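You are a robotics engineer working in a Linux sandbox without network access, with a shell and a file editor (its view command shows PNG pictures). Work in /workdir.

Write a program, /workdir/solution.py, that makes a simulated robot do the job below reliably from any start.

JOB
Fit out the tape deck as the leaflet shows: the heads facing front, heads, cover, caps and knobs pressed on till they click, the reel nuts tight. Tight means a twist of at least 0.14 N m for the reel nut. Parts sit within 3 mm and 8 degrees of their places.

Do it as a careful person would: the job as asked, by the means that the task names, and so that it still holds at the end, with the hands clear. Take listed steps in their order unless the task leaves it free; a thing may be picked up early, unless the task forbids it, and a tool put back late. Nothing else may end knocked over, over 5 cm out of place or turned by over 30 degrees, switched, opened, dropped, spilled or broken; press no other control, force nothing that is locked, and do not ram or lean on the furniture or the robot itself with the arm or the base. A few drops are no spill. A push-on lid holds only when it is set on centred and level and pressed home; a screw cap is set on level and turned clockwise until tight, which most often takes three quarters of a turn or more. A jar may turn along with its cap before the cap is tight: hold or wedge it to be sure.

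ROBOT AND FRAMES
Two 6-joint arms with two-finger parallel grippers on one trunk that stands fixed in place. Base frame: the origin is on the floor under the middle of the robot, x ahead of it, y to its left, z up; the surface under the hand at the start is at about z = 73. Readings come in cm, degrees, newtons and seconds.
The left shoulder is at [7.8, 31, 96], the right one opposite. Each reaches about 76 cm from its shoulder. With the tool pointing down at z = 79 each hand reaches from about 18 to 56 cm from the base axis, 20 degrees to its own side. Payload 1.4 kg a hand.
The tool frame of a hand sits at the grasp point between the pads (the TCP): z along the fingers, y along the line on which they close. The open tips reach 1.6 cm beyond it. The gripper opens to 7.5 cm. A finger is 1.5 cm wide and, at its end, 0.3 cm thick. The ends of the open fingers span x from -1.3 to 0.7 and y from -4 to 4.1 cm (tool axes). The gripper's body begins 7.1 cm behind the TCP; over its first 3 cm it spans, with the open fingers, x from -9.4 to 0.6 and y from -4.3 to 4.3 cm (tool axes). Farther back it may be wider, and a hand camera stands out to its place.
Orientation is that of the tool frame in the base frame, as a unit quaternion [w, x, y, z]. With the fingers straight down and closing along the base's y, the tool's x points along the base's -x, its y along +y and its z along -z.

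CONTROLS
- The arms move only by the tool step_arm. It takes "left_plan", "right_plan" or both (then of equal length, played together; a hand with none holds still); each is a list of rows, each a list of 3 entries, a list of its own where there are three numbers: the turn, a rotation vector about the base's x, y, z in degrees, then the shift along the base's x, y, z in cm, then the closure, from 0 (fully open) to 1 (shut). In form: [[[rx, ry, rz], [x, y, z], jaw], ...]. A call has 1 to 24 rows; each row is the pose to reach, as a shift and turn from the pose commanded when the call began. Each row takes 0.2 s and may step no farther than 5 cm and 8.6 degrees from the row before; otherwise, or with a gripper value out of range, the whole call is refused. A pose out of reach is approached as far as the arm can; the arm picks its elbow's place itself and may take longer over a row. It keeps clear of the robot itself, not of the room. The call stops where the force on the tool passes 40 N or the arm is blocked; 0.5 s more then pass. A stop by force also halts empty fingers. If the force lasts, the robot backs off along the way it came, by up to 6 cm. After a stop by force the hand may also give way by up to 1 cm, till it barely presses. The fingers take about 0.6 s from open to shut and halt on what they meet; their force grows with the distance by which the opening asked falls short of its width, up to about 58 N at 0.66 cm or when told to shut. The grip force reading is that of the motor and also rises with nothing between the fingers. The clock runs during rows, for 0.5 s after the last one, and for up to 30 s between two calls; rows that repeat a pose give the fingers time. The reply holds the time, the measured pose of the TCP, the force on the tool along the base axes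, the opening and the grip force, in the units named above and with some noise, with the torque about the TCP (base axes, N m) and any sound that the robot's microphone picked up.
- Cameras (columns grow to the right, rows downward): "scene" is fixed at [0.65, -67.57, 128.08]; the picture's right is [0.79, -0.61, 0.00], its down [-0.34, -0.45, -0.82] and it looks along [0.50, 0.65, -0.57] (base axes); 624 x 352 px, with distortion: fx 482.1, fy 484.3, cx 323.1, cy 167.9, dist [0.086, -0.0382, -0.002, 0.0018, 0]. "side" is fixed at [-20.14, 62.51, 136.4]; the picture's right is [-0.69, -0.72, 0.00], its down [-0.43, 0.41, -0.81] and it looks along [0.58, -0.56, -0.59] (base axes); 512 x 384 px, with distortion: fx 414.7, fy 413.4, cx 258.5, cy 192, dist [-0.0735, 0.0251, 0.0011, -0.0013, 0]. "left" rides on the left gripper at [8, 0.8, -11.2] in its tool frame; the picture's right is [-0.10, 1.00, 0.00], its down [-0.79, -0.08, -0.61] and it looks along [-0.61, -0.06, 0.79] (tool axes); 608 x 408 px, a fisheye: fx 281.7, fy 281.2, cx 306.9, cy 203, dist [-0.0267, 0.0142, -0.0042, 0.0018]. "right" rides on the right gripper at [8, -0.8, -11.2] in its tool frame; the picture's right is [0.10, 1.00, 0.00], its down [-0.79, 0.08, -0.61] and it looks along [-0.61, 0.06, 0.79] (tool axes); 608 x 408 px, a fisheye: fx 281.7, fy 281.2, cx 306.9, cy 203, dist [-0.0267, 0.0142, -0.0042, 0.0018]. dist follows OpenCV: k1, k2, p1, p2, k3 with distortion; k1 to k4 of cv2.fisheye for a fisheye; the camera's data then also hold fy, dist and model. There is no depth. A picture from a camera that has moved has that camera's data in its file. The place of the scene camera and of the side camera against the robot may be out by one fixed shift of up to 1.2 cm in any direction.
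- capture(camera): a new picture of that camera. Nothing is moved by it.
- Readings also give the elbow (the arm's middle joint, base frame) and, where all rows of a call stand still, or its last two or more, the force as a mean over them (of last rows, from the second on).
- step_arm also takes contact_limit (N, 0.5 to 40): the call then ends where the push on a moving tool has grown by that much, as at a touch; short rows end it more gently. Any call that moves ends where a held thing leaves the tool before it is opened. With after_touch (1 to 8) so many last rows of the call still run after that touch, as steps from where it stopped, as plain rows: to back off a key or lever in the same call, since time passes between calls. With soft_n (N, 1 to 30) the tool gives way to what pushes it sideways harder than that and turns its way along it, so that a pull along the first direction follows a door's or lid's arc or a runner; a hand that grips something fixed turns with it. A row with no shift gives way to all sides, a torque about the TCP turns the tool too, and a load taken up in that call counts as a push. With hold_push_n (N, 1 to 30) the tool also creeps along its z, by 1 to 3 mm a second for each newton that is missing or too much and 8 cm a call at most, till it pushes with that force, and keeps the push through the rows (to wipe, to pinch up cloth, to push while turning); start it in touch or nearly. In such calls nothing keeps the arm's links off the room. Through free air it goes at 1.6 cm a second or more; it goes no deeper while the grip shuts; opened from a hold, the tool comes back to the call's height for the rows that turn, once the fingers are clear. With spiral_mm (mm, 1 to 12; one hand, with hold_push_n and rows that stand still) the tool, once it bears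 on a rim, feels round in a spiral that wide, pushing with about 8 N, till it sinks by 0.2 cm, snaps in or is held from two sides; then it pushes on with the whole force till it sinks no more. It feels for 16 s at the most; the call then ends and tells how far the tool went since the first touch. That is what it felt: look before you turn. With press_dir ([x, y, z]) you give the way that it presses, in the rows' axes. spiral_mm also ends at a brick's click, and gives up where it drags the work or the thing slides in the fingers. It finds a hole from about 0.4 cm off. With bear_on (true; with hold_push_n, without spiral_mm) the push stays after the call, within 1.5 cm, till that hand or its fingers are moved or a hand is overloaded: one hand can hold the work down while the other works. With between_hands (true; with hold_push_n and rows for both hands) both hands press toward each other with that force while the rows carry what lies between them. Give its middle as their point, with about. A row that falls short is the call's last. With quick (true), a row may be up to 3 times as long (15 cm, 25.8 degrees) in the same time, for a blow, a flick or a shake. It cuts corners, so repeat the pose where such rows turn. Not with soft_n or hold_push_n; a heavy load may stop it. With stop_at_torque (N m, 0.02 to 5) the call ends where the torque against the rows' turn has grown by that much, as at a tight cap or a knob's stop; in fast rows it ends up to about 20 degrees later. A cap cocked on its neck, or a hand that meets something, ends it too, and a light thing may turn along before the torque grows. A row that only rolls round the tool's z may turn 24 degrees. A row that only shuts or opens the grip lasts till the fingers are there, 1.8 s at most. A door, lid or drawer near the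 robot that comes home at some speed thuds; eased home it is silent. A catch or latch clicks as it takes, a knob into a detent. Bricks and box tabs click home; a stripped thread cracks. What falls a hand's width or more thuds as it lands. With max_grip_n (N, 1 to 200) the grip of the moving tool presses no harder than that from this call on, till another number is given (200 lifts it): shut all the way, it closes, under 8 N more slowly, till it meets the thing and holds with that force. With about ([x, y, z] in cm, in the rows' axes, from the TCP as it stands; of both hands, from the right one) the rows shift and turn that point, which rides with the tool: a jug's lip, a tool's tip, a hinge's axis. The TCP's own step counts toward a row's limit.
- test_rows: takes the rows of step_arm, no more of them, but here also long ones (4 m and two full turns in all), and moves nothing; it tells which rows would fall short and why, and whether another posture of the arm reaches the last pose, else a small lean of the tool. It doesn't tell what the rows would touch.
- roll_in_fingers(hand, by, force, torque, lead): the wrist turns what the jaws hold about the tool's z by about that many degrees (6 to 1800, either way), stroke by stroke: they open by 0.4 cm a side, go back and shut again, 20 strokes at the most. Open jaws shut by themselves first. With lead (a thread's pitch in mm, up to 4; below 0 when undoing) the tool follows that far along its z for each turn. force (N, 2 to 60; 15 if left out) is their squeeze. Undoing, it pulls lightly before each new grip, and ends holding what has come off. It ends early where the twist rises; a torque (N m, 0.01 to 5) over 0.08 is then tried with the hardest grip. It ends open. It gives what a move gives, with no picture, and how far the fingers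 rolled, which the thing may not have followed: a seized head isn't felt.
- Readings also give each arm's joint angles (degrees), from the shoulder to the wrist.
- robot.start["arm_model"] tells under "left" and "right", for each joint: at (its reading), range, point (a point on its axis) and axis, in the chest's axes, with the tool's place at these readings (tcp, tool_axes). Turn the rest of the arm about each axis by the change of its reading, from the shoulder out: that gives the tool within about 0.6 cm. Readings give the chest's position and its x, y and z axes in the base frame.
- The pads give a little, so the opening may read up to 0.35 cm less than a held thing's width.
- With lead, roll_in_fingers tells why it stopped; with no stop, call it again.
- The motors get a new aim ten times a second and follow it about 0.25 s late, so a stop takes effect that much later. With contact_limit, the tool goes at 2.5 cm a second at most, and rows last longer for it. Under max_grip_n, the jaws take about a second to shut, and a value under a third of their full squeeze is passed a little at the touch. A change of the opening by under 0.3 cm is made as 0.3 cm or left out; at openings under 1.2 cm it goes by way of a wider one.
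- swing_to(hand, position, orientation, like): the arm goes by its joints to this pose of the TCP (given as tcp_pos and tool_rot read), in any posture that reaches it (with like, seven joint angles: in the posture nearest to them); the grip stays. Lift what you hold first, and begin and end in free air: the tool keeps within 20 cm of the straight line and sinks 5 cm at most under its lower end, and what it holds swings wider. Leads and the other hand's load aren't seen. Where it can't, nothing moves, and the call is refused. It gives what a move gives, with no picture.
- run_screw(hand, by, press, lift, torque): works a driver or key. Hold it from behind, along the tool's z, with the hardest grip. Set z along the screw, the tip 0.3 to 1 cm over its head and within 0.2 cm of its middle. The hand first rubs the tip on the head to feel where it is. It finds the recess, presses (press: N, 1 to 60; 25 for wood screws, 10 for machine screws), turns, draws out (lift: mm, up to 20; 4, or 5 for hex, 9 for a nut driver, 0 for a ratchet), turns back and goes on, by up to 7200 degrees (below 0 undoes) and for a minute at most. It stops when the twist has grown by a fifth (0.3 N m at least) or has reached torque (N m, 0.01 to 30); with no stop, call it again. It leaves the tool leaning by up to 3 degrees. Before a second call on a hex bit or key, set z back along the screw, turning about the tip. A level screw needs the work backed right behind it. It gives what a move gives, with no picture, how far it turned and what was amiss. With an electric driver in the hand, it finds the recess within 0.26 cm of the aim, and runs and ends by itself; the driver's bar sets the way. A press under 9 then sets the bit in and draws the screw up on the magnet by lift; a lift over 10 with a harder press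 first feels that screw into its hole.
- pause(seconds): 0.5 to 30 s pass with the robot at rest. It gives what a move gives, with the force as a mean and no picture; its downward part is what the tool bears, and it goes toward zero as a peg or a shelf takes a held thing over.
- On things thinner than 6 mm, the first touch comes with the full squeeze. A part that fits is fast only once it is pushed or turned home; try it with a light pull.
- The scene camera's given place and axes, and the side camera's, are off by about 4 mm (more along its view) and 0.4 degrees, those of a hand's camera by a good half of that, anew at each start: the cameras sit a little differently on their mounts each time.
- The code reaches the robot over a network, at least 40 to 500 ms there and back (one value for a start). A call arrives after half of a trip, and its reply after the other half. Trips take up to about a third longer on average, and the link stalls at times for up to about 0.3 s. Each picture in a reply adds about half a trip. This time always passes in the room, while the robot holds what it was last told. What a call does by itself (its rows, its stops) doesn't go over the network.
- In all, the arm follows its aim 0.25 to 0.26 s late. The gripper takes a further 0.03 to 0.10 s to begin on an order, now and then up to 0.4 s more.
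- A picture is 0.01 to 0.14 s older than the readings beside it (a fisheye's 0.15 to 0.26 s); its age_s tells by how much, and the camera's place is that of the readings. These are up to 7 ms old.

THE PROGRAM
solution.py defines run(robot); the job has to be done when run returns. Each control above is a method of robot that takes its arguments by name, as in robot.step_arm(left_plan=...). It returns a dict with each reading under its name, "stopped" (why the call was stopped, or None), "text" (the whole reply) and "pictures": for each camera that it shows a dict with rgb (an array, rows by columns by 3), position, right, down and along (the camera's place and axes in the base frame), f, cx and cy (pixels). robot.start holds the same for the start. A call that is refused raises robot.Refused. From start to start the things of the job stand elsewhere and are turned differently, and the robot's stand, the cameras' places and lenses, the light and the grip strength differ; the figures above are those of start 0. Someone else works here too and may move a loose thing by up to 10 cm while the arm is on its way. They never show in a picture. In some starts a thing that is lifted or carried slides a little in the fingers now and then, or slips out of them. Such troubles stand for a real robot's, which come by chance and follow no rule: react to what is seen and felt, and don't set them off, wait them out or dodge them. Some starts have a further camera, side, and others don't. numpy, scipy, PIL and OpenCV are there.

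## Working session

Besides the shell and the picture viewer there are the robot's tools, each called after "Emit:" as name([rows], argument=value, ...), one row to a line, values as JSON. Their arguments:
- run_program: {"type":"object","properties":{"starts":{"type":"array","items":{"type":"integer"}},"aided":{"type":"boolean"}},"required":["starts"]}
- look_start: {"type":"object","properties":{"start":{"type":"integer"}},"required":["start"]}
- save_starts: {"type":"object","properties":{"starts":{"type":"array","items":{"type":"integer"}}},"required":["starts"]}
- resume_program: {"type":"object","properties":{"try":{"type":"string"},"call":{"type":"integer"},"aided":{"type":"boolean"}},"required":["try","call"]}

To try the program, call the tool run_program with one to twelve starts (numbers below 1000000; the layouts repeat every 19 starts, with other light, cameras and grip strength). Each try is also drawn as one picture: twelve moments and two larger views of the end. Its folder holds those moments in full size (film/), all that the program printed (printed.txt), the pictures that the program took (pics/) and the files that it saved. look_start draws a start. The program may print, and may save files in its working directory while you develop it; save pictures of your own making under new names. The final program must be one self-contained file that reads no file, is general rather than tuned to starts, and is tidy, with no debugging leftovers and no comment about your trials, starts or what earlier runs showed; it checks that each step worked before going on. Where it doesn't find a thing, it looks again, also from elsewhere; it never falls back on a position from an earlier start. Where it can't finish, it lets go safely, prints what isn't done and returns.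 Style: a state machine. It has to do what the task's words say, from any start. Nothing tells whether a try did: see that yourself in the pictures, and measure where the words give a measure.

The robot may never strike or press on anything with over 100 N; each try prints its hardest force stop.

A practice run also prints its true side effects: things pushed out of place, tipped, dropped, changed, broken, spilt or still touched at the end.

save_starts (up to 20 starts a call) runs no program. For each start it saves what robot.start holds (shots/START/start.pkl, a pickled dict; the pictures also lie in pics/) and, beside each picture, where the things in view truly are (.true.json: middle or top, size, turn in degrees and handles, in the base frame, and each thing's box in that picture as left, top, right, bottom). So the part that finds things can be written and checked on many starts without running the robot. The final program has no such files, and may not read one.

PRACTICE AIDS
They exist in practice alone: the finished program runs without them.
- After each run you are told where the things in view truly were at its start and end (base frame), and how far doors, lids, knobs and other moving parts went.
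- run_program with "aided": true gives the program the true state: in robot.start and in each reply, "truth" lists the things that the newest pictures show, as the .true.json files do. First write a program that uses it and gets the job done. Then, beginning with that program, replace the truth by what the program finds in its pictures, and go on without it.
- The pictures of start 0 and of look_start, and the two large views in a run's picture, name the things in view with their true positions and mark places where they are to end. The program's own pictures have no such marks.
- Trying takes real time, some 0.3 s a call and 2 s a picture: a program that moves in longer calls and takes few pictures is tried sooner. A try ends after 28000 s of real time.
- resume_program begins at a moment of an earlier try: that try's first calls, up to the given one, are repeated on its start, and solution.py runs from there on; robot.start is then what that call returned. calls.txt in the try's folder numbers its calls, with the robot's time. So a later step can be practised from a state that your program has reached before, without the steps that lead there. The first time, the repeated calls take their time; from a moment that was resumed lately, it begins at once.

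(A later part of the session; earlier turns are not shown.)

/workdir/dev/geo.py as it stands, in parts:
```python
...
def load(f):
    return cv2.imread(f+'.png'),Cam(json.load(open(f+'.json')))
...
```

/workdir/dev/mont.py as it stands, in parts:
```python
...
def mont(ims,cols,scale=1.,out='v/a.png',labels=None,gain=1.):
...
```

```bash
cd /workdir; cat dev/base.py dev/geo.py dev/mont.py dev/vis0.py dev/km.py dev/km2.py src/a_geometry.py
```

```text
import numpy as np, pickle, os, sys, time
from scipy.spatial.transform import Rotation as Rot
def q2R(q): return Rot.from_quat([q[1],q[2],q[3],q[0]]).as_matrix()
def R2q(R):
    q=Rot.from_matrix(R).as_quat(); return [float(q[3]),float(q[0]),float(q[1]),float(q[2])]
def rv(v): return Rot.from_rotvec(np.radians(v)).as_matrix()
DOWN=np.diag([-1.,1,-1])
class Arm:
    def __init__(s,robot,side):
        s.r=robot; s.side=side; st=robot.start
        s.p=np.array(st[side+'_tcp_pos'],float); s.R=q2R(st[side+'_tool_rot']); s.jaw=0.; s.last=st
    def go(s,p=None,R=None,jaw=None,step=4.,turn=8.,**kw):
        p=s.p if p is None else np.array(p,float); R=s.R if R is None else R
        jaw=s.jaw if jaw is None else jaw
        while True:
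            d=p-s.p; w=np.degrees(Rot.from_matrix(R@s.R.T).as_rotvec())
            n=max(1,int(np.ceil(max(np.linalg.norm(d)/step,np.linalg.norm(w)/turn))))
            m=min(n,24)
            rows=[[list(map(float,w*k/n)),list(map(float,d*k/n)),float(jaw)] for k in range(1,m+1)]
            o=s.r.step_arm(**{s.side+'_plan':rows},**kw)
            s.p=s.p+d*m/n; s.R=rv(w*m/n)@s.R; s.jaw=jaw; s.last=o
            if m==n or o['stopped']: break
        Rm=q2R(o[s.side+'_tool_rot'])
        print(s.side,'t',o['time'],'cmd',s.p.round(2),'err',(np.array(o[s.side+'_tcp_pos'])-s.p).round(2),np.degrees(Rot.from_matrix(Rm@s.R.T).as_rotvec()).round(1),'F',o[s.side+'_ft_force'],'q',o[s.side+'_joint angles'],'w',o[s.side+'_gripper_width'],o['stopped'])
        return o
import numpy as np, cv2, json
from scipy.spatial.transform import Rotation as Rot
class Cam:
    def __init__(s,d):
        s.p=np.array(d['position'],float)
        R=np.array([d['right'],d['down'],d['along']],float).T
        u,_,v=np.linalg.svd(R); s.R=u@v
        s.f=np.array([d['f'],d.get('fy',d['f'])]); s.c=np.array([d['cx'],d['cy']]); s.k=np.array(d.get('dist',[0]*5),float); s.fish=d.get('model')=='fisheye'
        s.K=np.array([[s.f[0],0,s.c[0]],[0,s.f[1],s.c[1]],[0,0,1]])
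    def proj(s,P):
        X=(np.asarray(P,float)-s.p)@s.R
        k=s.k
        if s.fish:
            r=np.hypot(X[...,0],X[...,1])+1e-12; t=np.arctan2(r,X[...,2]); t2=t*t
            d=t*(1+t2*(k[0]+t2*(k[1]+t2*(k[2]+t2*k[3]))))
            return X[...,:2]*(d/r)[...,None]*s.f+s.c
        x=X[...,0]/X[...,2]; y=X[...,1]/X[...,2]; r2=x*x+y*y
        g=1+r2*(k[0]+r2*(k[1]+r2*k[4]))
        return np.stack([x*g+2*k[2]*x*y+k[3]*(r2+2*x*x), y*g+k[2]*(r2+2*y*y)+2*k[3]*x*y],-1)*s.f+s.c
    def ray(s,uv):
        uv=np.asarray(uv,float); sh=uv.shape[:-1]
        if s.fish:
            m=(uv-s.c)/s.f; d=np.linalg.norm(m,axis=-1)+1e-12; t=d.copy(); k=s.k
            for _ in range(8):
                t2=t*t; t=d/(1+t2*(k[0]+t2*(k[1]+t2*(k[2]+t2*k[3]))))
            X=np.concatenate([m*(np.sin(t)/d)[...,None],np.cos(t)[...,None]],-1)
        else:
            m=cv2.undistortPoints(uv.reshape(-1,1,2),s.K,s.k).reshape(*sh,2)
            X=np.concatenate([m,np.ones(sh+(1,))],-1); X/=np.linalg.norm(X,axis=-1,keepdims=True)
        return X@s.R.T
    def onz(s,uv,z):
        r=s.ray(uv); return s.p+r*((z-s.p[2])/r[...,2])[...,None]
def load(f):
    return cv2.imread(f+'.png'),Cam(json.load(open(f+'.json')))
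def tri(cams,uvs):
    A=np.zeros((3,3)); b=np.zeros(3)
    for c,uv in zip(cams,uvs):
        r=c.ray(uv); M=np.eye(3)-np.outer(r,r); A+=M; b+=M@c.p
    return np.linalg.solve(A,b)
def ortho(im,cam,x0,x1,y0,y1,z,res=20):
    # picture up = +x, picture right = -y
    xs=np.arange(x1,x0,-1/res); ys=np.arange(y1,y0,-1/res)
    P=np.stack(np.broadcast_arrays(xs[:,None],ys[None,:],z),-1).astype(float)
    uv=cam.proj(P).astype(np.float32)
    return cv2.remap(im,uv[...,0],uv[...,1],cv2.INTER_CUBIC)
class Kin:
    def __init__(s,m,chest):
        I=[0,1,3,4,5,6]
        s.q0=np.array(m['at'])[I]; s.rng=np.array(m['range'])[I]; s.pt=np.array(m['point'])[I]+chest
        a=np.array(m['axis'])[I]; s.ax=a/np.linalg.norm(a,axis=1,keepdims=True)
        s.tcp=np.array(m['tcp'])+chest; u,_,v=np.linalg.svd(np.array(m['tool_axes']).T); s.R0=u@v
    def fk(s,q,full=False):
        R=np.eye(3); t=np.zeros(3); pts=[];axs=[]
        for i in range(6):
            pts.append(R@s.pt[i]+t); axs.append(R@s.ax[i])
            Ri=Rot.from_rotvec(s.ax[i]*np.radians(q[i]-s.q0[i])).as_matrix()
            t=R@(s.pt[i]-Ri@s.pt[i])+t; R=R@Ri
        p=R@s.tcp+t
        if full: return p,R@s.R0,np.array(pts),np.array(axs)
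        return p,R@s.R0
    def ik(s,p,R,q=None):
        q=s.q0.copy() if q is None else np.array(q,float)
        for it in range(60):
            pc,Rc,pts,axs=s.fk(q,True)
            e=np.r_[p-pc,20*Rot.from_matrix(R@Rc.T).as_rotvec()]
            if np.linalg.norm(e)<1e-3: break
            J=np.vstack([np.cross(axs,pc-pts).T,20*axs.T])
            dq=np.linalg.solve(J.T@J+0.5*np.eye(6),J.T@e); dq*=min(1,0.4/np.abs(dq).max())
            q=np.clip(q+np.degrees(dq),s.rng[:,0],s.rng[:,1])
        return q,np.linalg.norm(e)
import cv2, numpy as np,glob,sys,os
def mont(ims,cols,scale=1.,out='v/a.png',labels=None,gain=1.):
    ims=[cv2.resize(np.clip(i*gain,0,255).astype('uint8'),None,fx=scale,fy=scale,interpolation=cv2.INTER_CUBIC) for i in ims]
    h=max(i.shape[0] for i in ims); w=max(i.shape[1] for i in ims)
    rows=(len(ims)+cols-1)//cols
    M=np.zeros((rows*h,cols*w,3),'uint8')
    for k,i in enumerate(ims):
        y,x=k//cols*h,k%cols*w
        M[y:y+i.shape[0],x:x+i.shape[1]]=i if i.ndim==3 else i[...,None]
        if labels: cv2.putText(M,str(labels[k]),(x+3,y+14),0,0.5,(0,255,255),1,cv2.LINE_AA)
    cv2.imwrite(out,M)
import sys; sys.path.insert(0,'/workdir/dev'); sys.path.insert(0,'/workdir/src')
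from a_geometry import *
from geo import Cam, Kin, ortho
import pickle,json,glob
# edge kinds: weight vectors on (R,G,B) log image, line flag
def seg(a,b,step=.5):
    a=np.array(a,float);b=np.array(b,float);n=max(1,int(np.linalg.norm(b-a)/step)); s=(np.arange(n)+.5)/n
    return a+s[:,None]*(b-a),np.tile(unit(b-a),(n,1))
def segn(a,b,n):
    a=np.array(a,float);b=np.array(b,float); s=(np.arange(n)+.5)/n
    return a+s[:,None]*(b-a),np.tile(unit(b-a),(n,1))
def rect(cx,cy,z,hx,hy,nx,ny,trim=.15):
    c=[(cx-hx+trim,cy-hy,cx+hx-trim,cy-hy,nx),(cx+hx,cy-hy+trim,cx+hx,cy+hy-trim,ny),(cx+hx-trim,cy+hy,cx-hx+trim,cy+hy,nx),(cx-hx,cy+hy-trim,cx-hx,cy-hy+trim,ny)]
    s=[segn((a,b,z),(d,e,z),n) for a,b,d,e,n in c]
    return np.vstack([x[0] for x in s]),np.vstack([x[1] for x in s])
def circ(cx,cy,z,r,n):
    a=np.arange(n)*2*np.pi/n
    return np.c_[cx+r*np.cos(a),cy+r*np.sin(a),np.full(n,z)],np.c_[-np.sin(a),np.cos(a),np.zeros(n)]
class V:
    def __init__(s,pic):
        s.cam=Cam(pic); s.rgb=pic['rgb']; s.T0=pose(s.cam.p,s.cam.R); s.cam.p=np.zeros(3); s.cam.R=np.eye(3); s.T=s.T0.copy()
        s.img=np.sqrt(cv2.GaussianBlur(s.rgb.astype(np.float32),(0,0),.6)*1.)*0+cv2.GaussianBlur(s.rgb.astype(np.float32),(0,0),.6)
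        h,w=s.rgb.shape[:2]
        m=(cv2.blur(s.rgb.max(2),(5,5))>9).astype('uint8')
        s.mask=cv2.erode(m,np.ones((7,7),'uint8'),borderValue=0)
    def px(s,P): return s.cam.proj(apply(inverse(s.T),P))
    def match(s,P,T,W,line,reach):
        """left of T (seen from above) is brighter along W"""
        Ti=inverse(s.T); X=apply(Ti,P); Tc=T@Ti[:3,:3].T
        uv=s.cam.proj(X); t=unit(s.cam.proj(X+.02*Tc)-uv); n=np.c_[t[:,1],-t[:,0]]
        h,w=s.mask.shape
        ui=np.round(uv).astype(int); ok=(ui[:,0]>=0)&(ui[:,0]<w)&(ui[:,1]>=0)&(ui[:,1]<h)
        ok[ok]=s.mask[ui[ok,1],ui[ok,0]]>0
        k=np.arange(-reach-2,reach+2.01,.5)
        prof=0
        for a in (-1.5,0,1.5):
            g=(uv[:,None]+k[None,:,None]*n[:,None]+a*t[:,None]).astype(np.float32)
            prof=prof+cv2.remap(s.img,g[...,0],g[...,1],cv2.INTER_LINEAR)/3
        lum=prof.mean(2)[:,4:-4]+25
        p=np.einsum('nkc,nc->nk',prof,W)
        r=np.where(line[:,None],p[:,4:-4]*2-p[:,:-8]-p[:,8:],p[:,6:-2]-p[:,2:-6])/lum.mean(1,keepdims=True)
        k=k[4:-4]
        j=np.argmax(r*np.exp(-.5*(k/(reach*1.2))**2),1); i=np.arange(len(P))
        j=np.clip(j,1,len(k)-2); j=np.clip(j+(r[i,j+1]>r[i,j]).astype(int)-(r[i,j-1]>r[i,j]).astype(int),1,len(k)-2)
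        a,b,c=r[i,j-1],r[i,j],r[i,j+1]
        ok&=(b>=a)&(b>=c)&(b>np.where(line,.035,.05))
        d=k[j]+.25*(a-c)/np.minimum(a-2*b+c,-1e-6)
        found=uv+np.where(ok,d,0)[:,None]*n
        m=unit(np.cross(s.cam.ray(np.nan_to_num(found)),Tc))
        return ok,m,b,found
def hidden_by_box(c,P,T,half):
    Ti=inverse(T); o=apply(Ti,c); d=apply(Ti,P)-o
    with np.errstate(divide='ignore',invalid='ignore'):
        a=(-half-o)/d; b=(half-o)/d
    lo=np.minimum(a,b).max(1); hi=np.maximum(a,b).min(1)
    return (lo<hi)&(lo<1)&(hi>0)
PAR=dict(px=17.3,py=12.65,cx=8.6,cy=5.0,cr=6.7,band=-3.1,ly=-8.05,lx=3.4,lw=1.53,lh=.52,sx=3.43,sy=-5.33,sz=.8,sw=.62,sh=.22,mx=42.5,my=15,mz=-4.6,mox=0,moy=0,g=5.,scx=16.43,scy=11.87,ox=43.1,oy=15.6)
def model(p):
    L=np.ones(3)/3; out=[]
    def add(name,e,W,line=False): out.append((e[0],e[1],np.tile(W,(len(e[0]),1)),np.full(len(e[0]),line),[name]*len(e[0])))
    add('plate',rect(0,0,0,p['px'],p['py'],60,44,.5),L)
    for s in (-1,1): add('circ',circ(s*p['cx'],p['cy'],0,p['cr'],50),-L,True)
    add('band',segn((-16,p['band'],0),(16,p['band'],0),30),L)
    for i,W in zip((-1,0,1),(-L,np.array([0,-.6,-.4]),np.array([-1,0,0]))):
        add('label',rect(i*p['lx'],p['ly'],0,p['lw'],p['lh'],8,3),W)
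        add('slot',rect(i*p['sx'],p['sy'],p['sz'],p['sw'],p['sh'],4,1),-L)
    add('mat',rect(p['mox'],p['moy'],p['mz'],p['mx'],p['my'],120,44,.5),np.array([-.7,-.3,0]))
    add('out',rect(p['mox'],p['moy'],p['mz'],p['ox'],p['oy'],120,44,.5),np.array([1.,-.3,0]))
    for i in range(-8,9): add('gx%d'%i,segn((p['mox']+i*p['g']+p.get('gx',0),-14,p['mz']),(p['mox']+i*p['g']+p.get('gx',0),14,p['mz']),20),L,True)
    for i in range(-2,3): add('gy%d'%i,segn((-42,p['moy']+i*p['h']+p.get('gy',0),p['mz']),(42,p['moy']+i*p['h']+p.get('gy',0),p['mz']),50),L,True)
    return [np.concatenate([o[k] for o in out]) for k in range(5)]
def visible(v,D,M):
    c=apply(inverse(D),v.T[:3,3]); P=M[0]
    ok=~hidden_by_box(c,P,pose((0,0,-2.4)),np.array([17.7,13.2,2.3]))
    n=np.c_[M[1][:,1],-M[1][:,0],M[1][:,2]]
    ok&=~((M[4]=='out')&(np.sum((c-P)*n,1)>-1))
    return ok&(np.linalg.norm(P-c,axis=1)<55)
def locate(v,D,M,reaches=(12,8,5,3,2),sig=(1,.06),use=None):
    P=apply(D,M[0]); T=M[1]@D[:3,:3].T; T0=v.T.copy()
    for reach in reaches:
        sel=visible(v,D,M)
        if reach>5: sel&=~M[3]
        if use is not None: sel&=use
        idx=np.flatnonzero(sel)
        ok,m,b,f=v.match(P[idx],T[idx],M[2][idx],M[3][idx],reach)
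        idx=idx[ok]; m=m[ok]; b=b[ok]
        for it in range(6):
            mw=m@v.T[:3,:3].T; d=P[idx]-v.T[:3,3]; L=np.linalg.norm(d,axis=1)
            r=281*np.sum(mw*d,1)/L
            J=281*np.c_[-mw,np.cross(mw,d)]/L[:,None]
            s=max(.5,reach/2*.7**it)
            w=np.minimum(1,b/.15)/(1+(r/s)**2)**2/s**2
            Lam=np.diag(1/np.repeat(sig,3)**2)
            H=(J*w[:,None]).T@J
            dx=np.linalg.solve(H+Lam,-(J*w[:,None]).T@r-Lam@difference(v.T,T0))
            v.T=moved(v.T,dx[:3],dx[3:])
    v.H=H; v.idx=idx; v.m=m; v.w=w; v.r=r; v.found=f[ok]
    return v
def draw(v,D,M,scale=2):
    im=cv2.resize(np.clip(v.rgb[...,::-1]*1.3,0,255).astype('uint8'),None,fx=scale,fy=scale,interpolation=cv2.INTER_CUBIC)
    for u in v.px(apply(D,M[0]))[visible(v,D,M)]:
        cv2.circle(im,tuple(int(x) for x in (u+.5)*scale*16-8),12,(255,0,0),-1,cv2.LINE_AA,4)
    if hasattr(v,'found'):
        for u,r in zip(v.found,v.r): cv2.circle(im,tuple(int(x) for x in (u+.5)*scale*16-8),12,(0,255,0) if abs(r)<.7 else (0,0,255),-1,cv2.LINE_AA,4)
    return np.ascontiguousarray(im[::-1,::-1])
def loadv(f):
    d=json.load(open(f+'.json')); d['rgb']=cv2.imread(f+'.png')[...,::-1].copy(); return V(d)
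import sys; sys.path.insert(0,'dev')
from vis0 import *
from scipy.optimize import least_squares
np.set_printoptions(suppress=True,linewidth=200)
def tau(K,q):
    p,R,pt,ax=K.fk(q,True)
    coms=[(1,1.2,(pt[1]+pt[2])/2),(2,1.0,(pt[2]+pt[3])/2),(3,.4,(pt[3]+pt[4])/2),(4,.35,pt[5]),(5,.8,p+R@[-3.5,0,-10])]
    return np.array([sum(m*.0981*(ax[i]@np.cross(c-pt[i],[0,0,-1])) for k,m,c in coms if k>=i) for i in range(6)])
if __name__=='__main__':
  d=pickle.load(open('shots/0/start.pkl','rb'))
  p,Ts=pickle.load(open('dev/ba2.pkl','rb'))
  for side in ('right','left'):
    K=Kin(d['arm_model'][side],np.array([0,0,96.]))
    c=Cam(d['pictures'][side]); mount=inverse(pose(K.tcp,K.R0))@pose(c.p,c.R); print(mount.round(4))
    data=[];qp=K.q0
    for n,(T,T0,H) in Ts.items():
        if side in n:
            t=T0@inverse(mount); q,e=K.ik(t[:3,3],t[:3,:3]); data.append((q,tau(K,q),np.sign(q-qp),T)); qp=q
    for name,use in (('offs',[1,0,0,0]),('offs+mount',[1,0,0,1]),('+comp',[1,1,0,1]),('+back',[1,1,1,1])):
        def res(x):
            r=[]
            for q,t,s,T in data:
                P,R=K.fk(q+x[:6]+use[1]*x[6:12]*t+use[2]*x[12:18]*s)
                r.append(difference(pose(P,R)@mount@pose(use[3]*x[18:21],rotation(use[3]*np.radians(x[21:24]))),T)*[1,1,1,57.3/3,57.3/3,57.3/3])
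            return np.r_[np.ravel(r),x*.03*np.r_[[1/3]*6,[1]*6,[2]*6,[4]*6]]
        s=least_squares(res,np.zeros(24)); r=s.fun[:-24].reshape(-1,6)*[1,1,1,3,3,3]
        print(side,name,'rms',np.sqrt((r**2).mean(0)).round(3),'\n  ',s.x.round(2))
import sys; sys.path.insert(0,'dev')
from km import *
st,log=pickle.load(open('runs/008_start0/log.pkl','rb'))
p,_=pickle.load(open('dev/ba2.pkl','rb')); M=model(p); D=pose((44.4,7.7,78.9),turn(EZ,-90))
X={'right':[0.22,-0.09,-0.02,-0.1,0.55,-1.43,-0.06,-0.25,-0.02,-0.53,0.08,0.06],'left':[-0.46,-0.94,1.34,-0.9,0.1,-4.73,-0.54,0.15,0.1,-1.66,-0.34,-0.07]}
out={}
for side in X:
    K=Kin(st['arm_model'][side],np.array([0,0,96.])); x=np.array(X[side])
    c=Cam(st['pictures'][side]); mount=inverse(pose(K.tcp,K.R0))@pose(c.p,c.R)
    data=[]
    for s,tag,o,pic in log:
        if s!=side: continue
        if tag=='servo': print('servo',o.round(2),pic.round(2)); continue
        v=V(pic); t=v.T0@inverse(mount); q,e=K.ik(t[:3,3],t[:3,:3],np.array(o[side+'_joint angles'])[[0,1,3,4,5,6]])
        v.T=pose(*K.fk(q+x[:6]))@mount@pose(x[6:9],rotation(np.radians(x[9:]))); Ti=v.T.copy()
        locate(v,D,M,sig=(.5,.02))
        data.append(dict(q=q,tau=tau(K,q),T=v.T,H=v.H,n=(abs(v.r)<.5).sum(),N=len(v.r),tag=tag,o=o,Ti=Ti))
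    out[side]=(K,mount,data)
    print([(int(d['n']),d['N']) for d in data])
pickle.dump(out,open('dev/km2.pkl','wb'))
import itertools
import math
from dataclasses import dataclass, field

import cv2
import numpy as np
from scipy.spatial.transform import Rotation

# Lengths are in cm and angles in degrees unless a name says otherwise; poses are 4 x 4 matrices.

# ---------------------------------------------------------------------------------------------- geometry

EX, EY, EZ = np.eye(3)


def unit(v):
    return v / (np.linalg.norm(v, axis=-1, keepdims=True) + 1e-12)


def rotation(vector):
    """The rotation matrix of a rotation vector in radians."""
    return cv2.Rodrigues(np.array(vector, float))[0]


def turn(axis, degrees):
    return rotation(np.asarray(axis, float) * math.radians(degrees))


def rotation_vector(matrix):
    return Rotation.from_matrix(matrix).as_rotvec()


def angle_between(a, b):
    return math.degrees(math.acos(np.clip(unit(a) @ unit(b), -1, 1)))


def align(a, b):
    """The least rotation that takes the direction a to b."""
    return turn(unit(np.cross(a, b)), angle_between(a, b))


def heading(v):
    return math.degrees(math.atan2(v[1], v[0]))


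def wrap(degrees):
    return (degrees + 180) % 360 - 180


def pose(position=(0, 0, 0), axes=None):
    t = np.eye(4)
    t[:3, 3] = position
    if axes is not None:
        t[:3, :3] = axes
    return t


def inverse(t):
    return pose(-t[:3, :3].T @ t[:3, 3], t[:3, :3].T)


def apply(t, points):
    return np.asarray(points, float) @ t[:3, :3].T + t[:3, 3]


def moved(t, shift=(0, 0, 0), spin=(0, 0, 0), about=None):
    """The pose t, turned by spin (radians, world axes) about a point or its own origin, then shifted."""
    about = t[:3, 3] if about is None else np.asarray(about, float)
    r = rotation(spin)
    return pose(r @ (t[:3, 3] - about) + about + shift, r @ t[:3, :3])


def difference(a, b):
    """The shift and the rotation vector (radians) that take the pose b to a."""
    return np.r_[a[:3, 3] - b[:3, 3], rotation_vector(a[:3, :3] @ b[:3, :3].T)]


def square_axes(columns):
    u, _, v = np.linalg.svd(np.array(columns, float).T)
    return u @ v
```

View /workdir/start0/pics/000_scene.png

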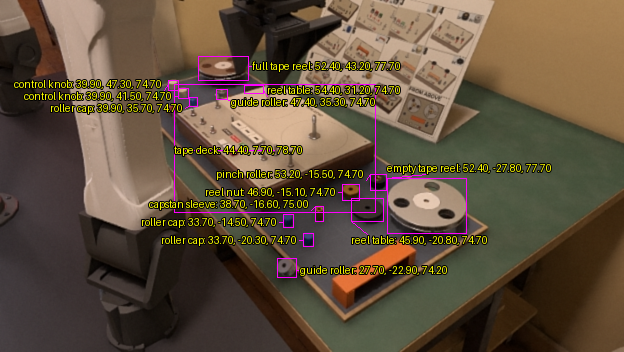

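```bash
cd /workdir; ls runs/005_start0/pics | head -60; ls runs/008_start0; ls shots/0 shots/0/pics; cat shots/0/pics/*scene*.true.json | head -60; python - <<'E'
import pickle
d=pickle.load(open('shots/0/start.pkl','rb'))
print(d.keys()); print(d['arm_model']); print(d['text'][:1500])
E
```

```text
000_left.json
000_left.png
000_right.json
000_right.png
000_scene.json
000_scene.png
000_side.json
000_side.png
003_right.json
003_right.png
007_right.json
007_right.png
010_right.json
010_right.png
014_right.json
014_right.png
017_right.json
017_right.png
021_right.json
021_right.png
024_right.json
024_right.png
028_right.json
028_right.png
031_right.json
031_right.png
035_right.json
035_right.png
038_right.json
038_right.png
043_left.json
043_left.png
047_left.json
047_left.png
050_left.json
050_left.png
054_left.json
054_left.png
057_left.json
057_left.png
061_left.json
061_left.png
064_left.json
064_left.png
068_left.json
068_left.png
071_left.json
071_left.png
075_left.json
075_left.png
078_left.json
078_left.png
082_left.json
082_left.png
085_left.json
085_left.png
calls.txt
film
film.png
log.pkl
pics
printed.txt
solution.py
shots/0:
pics
start.pkl

shots/0/pics:
000_left.json
000_left.png
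000_left.true.json
000_right.json
000_right.png
000_right.true.json
000_scene.json
000_scene.png
000_scene.true.json
000_side.json
000_side.png
000_side.true.json
{"time_s": 0.0, "things": [{"name": "tape deck", "centre": [44.4, 7.7, 78.7], "size": [35.2, 26.2, 9.7], "yaw": -90.0, "tilt": 0, "foot_top_z": [73.9, 83.6], "box": [174, 84, 375, 212]}, {"name": "reel table", "centre": [54.4, 31.2, 74.7], "size": [5.4, 5.4, 1.6], "yaw": -90.0, "tilt": 0, "foot_top_z": [73.9, 75.5], "box": [244, 85, 263, 93]}, {"name": "full tape reel", "centre": [52.4, 43.2, 77.7], "size": [12.7, 12.1, 1.2], "yaw": -90.0, "tilt": 0, "foot_top_z": [77.1, 78.3], "box": [198, 56, 248, 80]}, {"name": "reel table", "centre": [45.9, -20.8, 74.7], "size": [5.4, 5.4, 1.6], "yaw": 85.0, "tilt": 0, "foot_top_z": [73.9, 75.5], "box": [351, 198, 383, 221]}, {"name": "empty tape reel", "centre": [52.4, -27.8, 77.7], "size": [12.7, 12.1, 1.2], "yaw": -90.0, "tilt": 0, "foot_top_z": [77.1, 78.3], "box": [387, 178, 466, 233]}, {"name": "guide roller", "centre": [47.4, 35.3, 74.7], "size": [2.4, 2.4, 1.6], "yaw": 56.0, "tilt": 0, "foot_top_z": [73.9, 75.5], "box": [216, 89, 227, 99]}, {"name": "guide roller", "centre": [27.7, -22.9, 74.2], "size": [2.4, 2.4, 1.6], "yaw": -114.0, "tilt": 28, "foot_top_z": [72.8, 75.7], "box": [277, 258, 296, 277]}, {"name": "pinch roller", "centre": [53.2, -15.5, 74.7], "size": [3.0, 3.0, 1.6], "yaw": 0.0, "tilt": 0, "foot_top_z": [73.9, 75.5], "box": [370, 174, 386, 190]}, {"name": "capstan sleeve", "centre": [38.7, -16.6, 75.0], "size": [1.4, 1.4, 2.2], "yaw": 85.0, "tilt": 0, "foot_top_z": [73.9, 76.1], "box": [315, 206, 323, 221]}, {"name": "reel nut", "centre": [46.9, 30.5, 74.7], "size": [3.0, 3.0, 1.7], "yaw": -90.0, "tilt": 0, "foot_top_z": [73.9, 75.6]}, {"name": "reel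 nut", "centre": [46.9, -15.1, 74.7], "size": [3.0, 3.0, 1.7], "yaw": -90.0, "tilt": 0, "foot_top_z": [73.9, 75.6], "box": [342, 184, 359, 200]}, {"name": "roller cap", "centre": [39.9, 35.7, 74.7], "size": [1.6, 1.6, 1.6], "yaw": -90.0, "tilt": 0, "foot_top_z": [73.9, 75.5], "box": [189, 97, 197, 106]}, {"name": "roller cap", "centre": [33.7, -14.5, 74.7], "size": [1.6, 1.6, 1.6], "yaw": -90.0, "tilt": 0, "foot_top_z": [73.9, 75.5], "box": [283, 214, 293, 227]}, {"name": "roller cap", "centre": [33.7, -20.3, 74.7], "size": [1.6, 1.6, 1.6], "yaw": -90.0, "tilt": 0, "foot_top_z": [73.9, 75.5], "box": [303, 233, 313, 246]}, {"name": "control knob", "centre": [39.9, 41.5, 74.7], "size": [2.2, 2.2, 1.7], "yaw": -90.0, "tilt": 0, "foot_top_z": [73.9, 75.6], "box": [178, 88, 188, 98]}, {"name": "control knob", "centre": [39.9, 47.3, 74.7], "size": [2.2, 2.2, 1.7], "yaw": -90.0, "tilt": 0, "foot_top_z": [73.9, 75.6], "box": [168, 80, 178, 90]}]}dict_keys(['stopped', 'text', 'time', 'left_tcp_pos', 'left_tool_rot', 'left_ft_force', 'left_wrist_torque', 'left_gripper_width', 'left_grip_force', 'left_joint angles', 'left_elbow', 'right_tcp_pos', 'right_tool_rot', 'right_ft_force', 'right_wrist_torque', 'right_gripper_width', 'right_grip_force', 'right_joint angles', 'right_elbow', 'chest position', 'chest axes', 'pictures', 'arm_model'])
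{'left': {'at': [-28.48, 4.57, 0.0, 100.77, 74.38, 90.45, -28.15], 'range': [[-148.0, 173.0], [-88.0, 118.0], [0.0, 0.0], [2.0, 175.0], [-88.0, 88.0], [2.0, 178.0], [-118.0, 118.0]], 'point': [[6.0, 30.0, -4.09], [7.76, 30.95, 0.0], [7.76, 30.95, 0.0], [9.61, 31.95, 26.32], [31.77, 43.98, 25.62], [35.27, 45.88, 18.24], [31.8, 44.03, 14.69]], 'axis': [[0.0, 0.0, -1.0], [-0.4768, 0.879, 0.0], [0.0, 0.0, 0.0], [-0.4768, 0.879, 0.0], [-0.4768, 0.879, 0.0], [0.879, 0.4768, 0.0048], [-0.0005, -0.0091, 1.0]], 'slides': [False, False, False, False, False, False, False], 'tcp': [27.41, 44.12, 1.59], 'tool_axes': [[-1.0, -0.0057, -0.0006], [-0.0057, 0.9999, 0.0091], [0.0005, 0.0091, -1.0]]}, 'right': {'at': [26.34, 8.63, 0.0, 83.6, 87.58, 89.68, 26.05], 'range': [[-148.0, 173.0], [-88.0, 118.0], [0.0, 0.0], [2.0, 175.0], [-88.0, 88.0], [2.0, 178.0], [-118.0, 118.0]], 'point': [[6.0, -30.0, -4.09], [7.79, -29.11, 0.0], [7.79, -29.11, 0.0], [11.34, -27.35, 26.1], [33.49, -16.39, 31.14], [37.06, -14.63, 23.75], [33.52, -16.36, 20.21]], 'axis': [[0.0, 0.0, 1.0], [-0.4437, 0.8962, 0.0], [0.0, 0.0, 0.0], [-0.4437, 0.8962, 0.0], [-0.4437, 0.8962, 0.0], [-0.8962, -0.4437, -0.0033], [0.0005, 0.0064, -1.0]], 'slides': [False, False, False, False, False, False, False], 'tcp': [29.12, -16.29, 7.11], 'tool_axes': [[-1.0, -0.005, -0.0005], [-0.005, 1.0, 0.0064], [0.0005, 0.0064, -1.0]]}}
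time: 0.0
left_tcp_pos: [27.42, 44.13, 97.59]
left_tool_rot: [0.0, -0.003, 1.0, 0.004]
left_ft_force: [-0.3, -0.1, 0.7]
left_wrist_torque: [-0.02, -0.01, -0.02]
left_gripper_width: 7.5
left_grip_force: 0.0
left_joint angles: [-28.5, 4.6, 0.0, 100.8, 74.4, 90.4, -28.2]
left_elbow: [9.6, 32.0, 122.3]
right_tcp_pos: [29.12, -16.28, 103.1]
right_tool_rot: [0.0, -0.003, 1.0, 0.003]
right_ft_force: [-0.3, -0.5, -0.4]
right_wrist_torque: [0.01, 0.0, 0.03]
right_gripper_width: 7.5
right_grip_force: 0.0
right_joint angles: [26.3, 8.6, 0.0, 83.6, 87.6, 89.7, 26.1]
right_elbow: [11.3, -27.4, 122.11]
chest position: [-0.0, 0.01, 95.99]
chest axes: [[1.0, 0.0, 0.0], [0.0, 1.0, 0.0], [0.0, 0.0, 1.0]]
```

```bash
cd /workdir; python - <<'E'
import sys; sys.path.insert(0,'dev')
from mont import *
fs=sorted(glob.glob('runs/005_start0/pics/0[0-9][0-9]_right.png'))[1:]
ims=[cv2.imread(f)[::-1,::-1] for f in fs]
mont(ims[:9],3,1,'v/a.png',[os.path.basename(f) for f in fs],1.3)
fs=sorted(glob.glob('runs/005_start0/pics/0[0-9][0-9]_left.png'))[1:]
ims=[cv2.imread(f)[::-1,::-1] for f in fs]
mont(ims[:12],3,1,'v/b.png',[os.path.basename(f) for f in fs],1.3)
E
```

```text
(no output)
```

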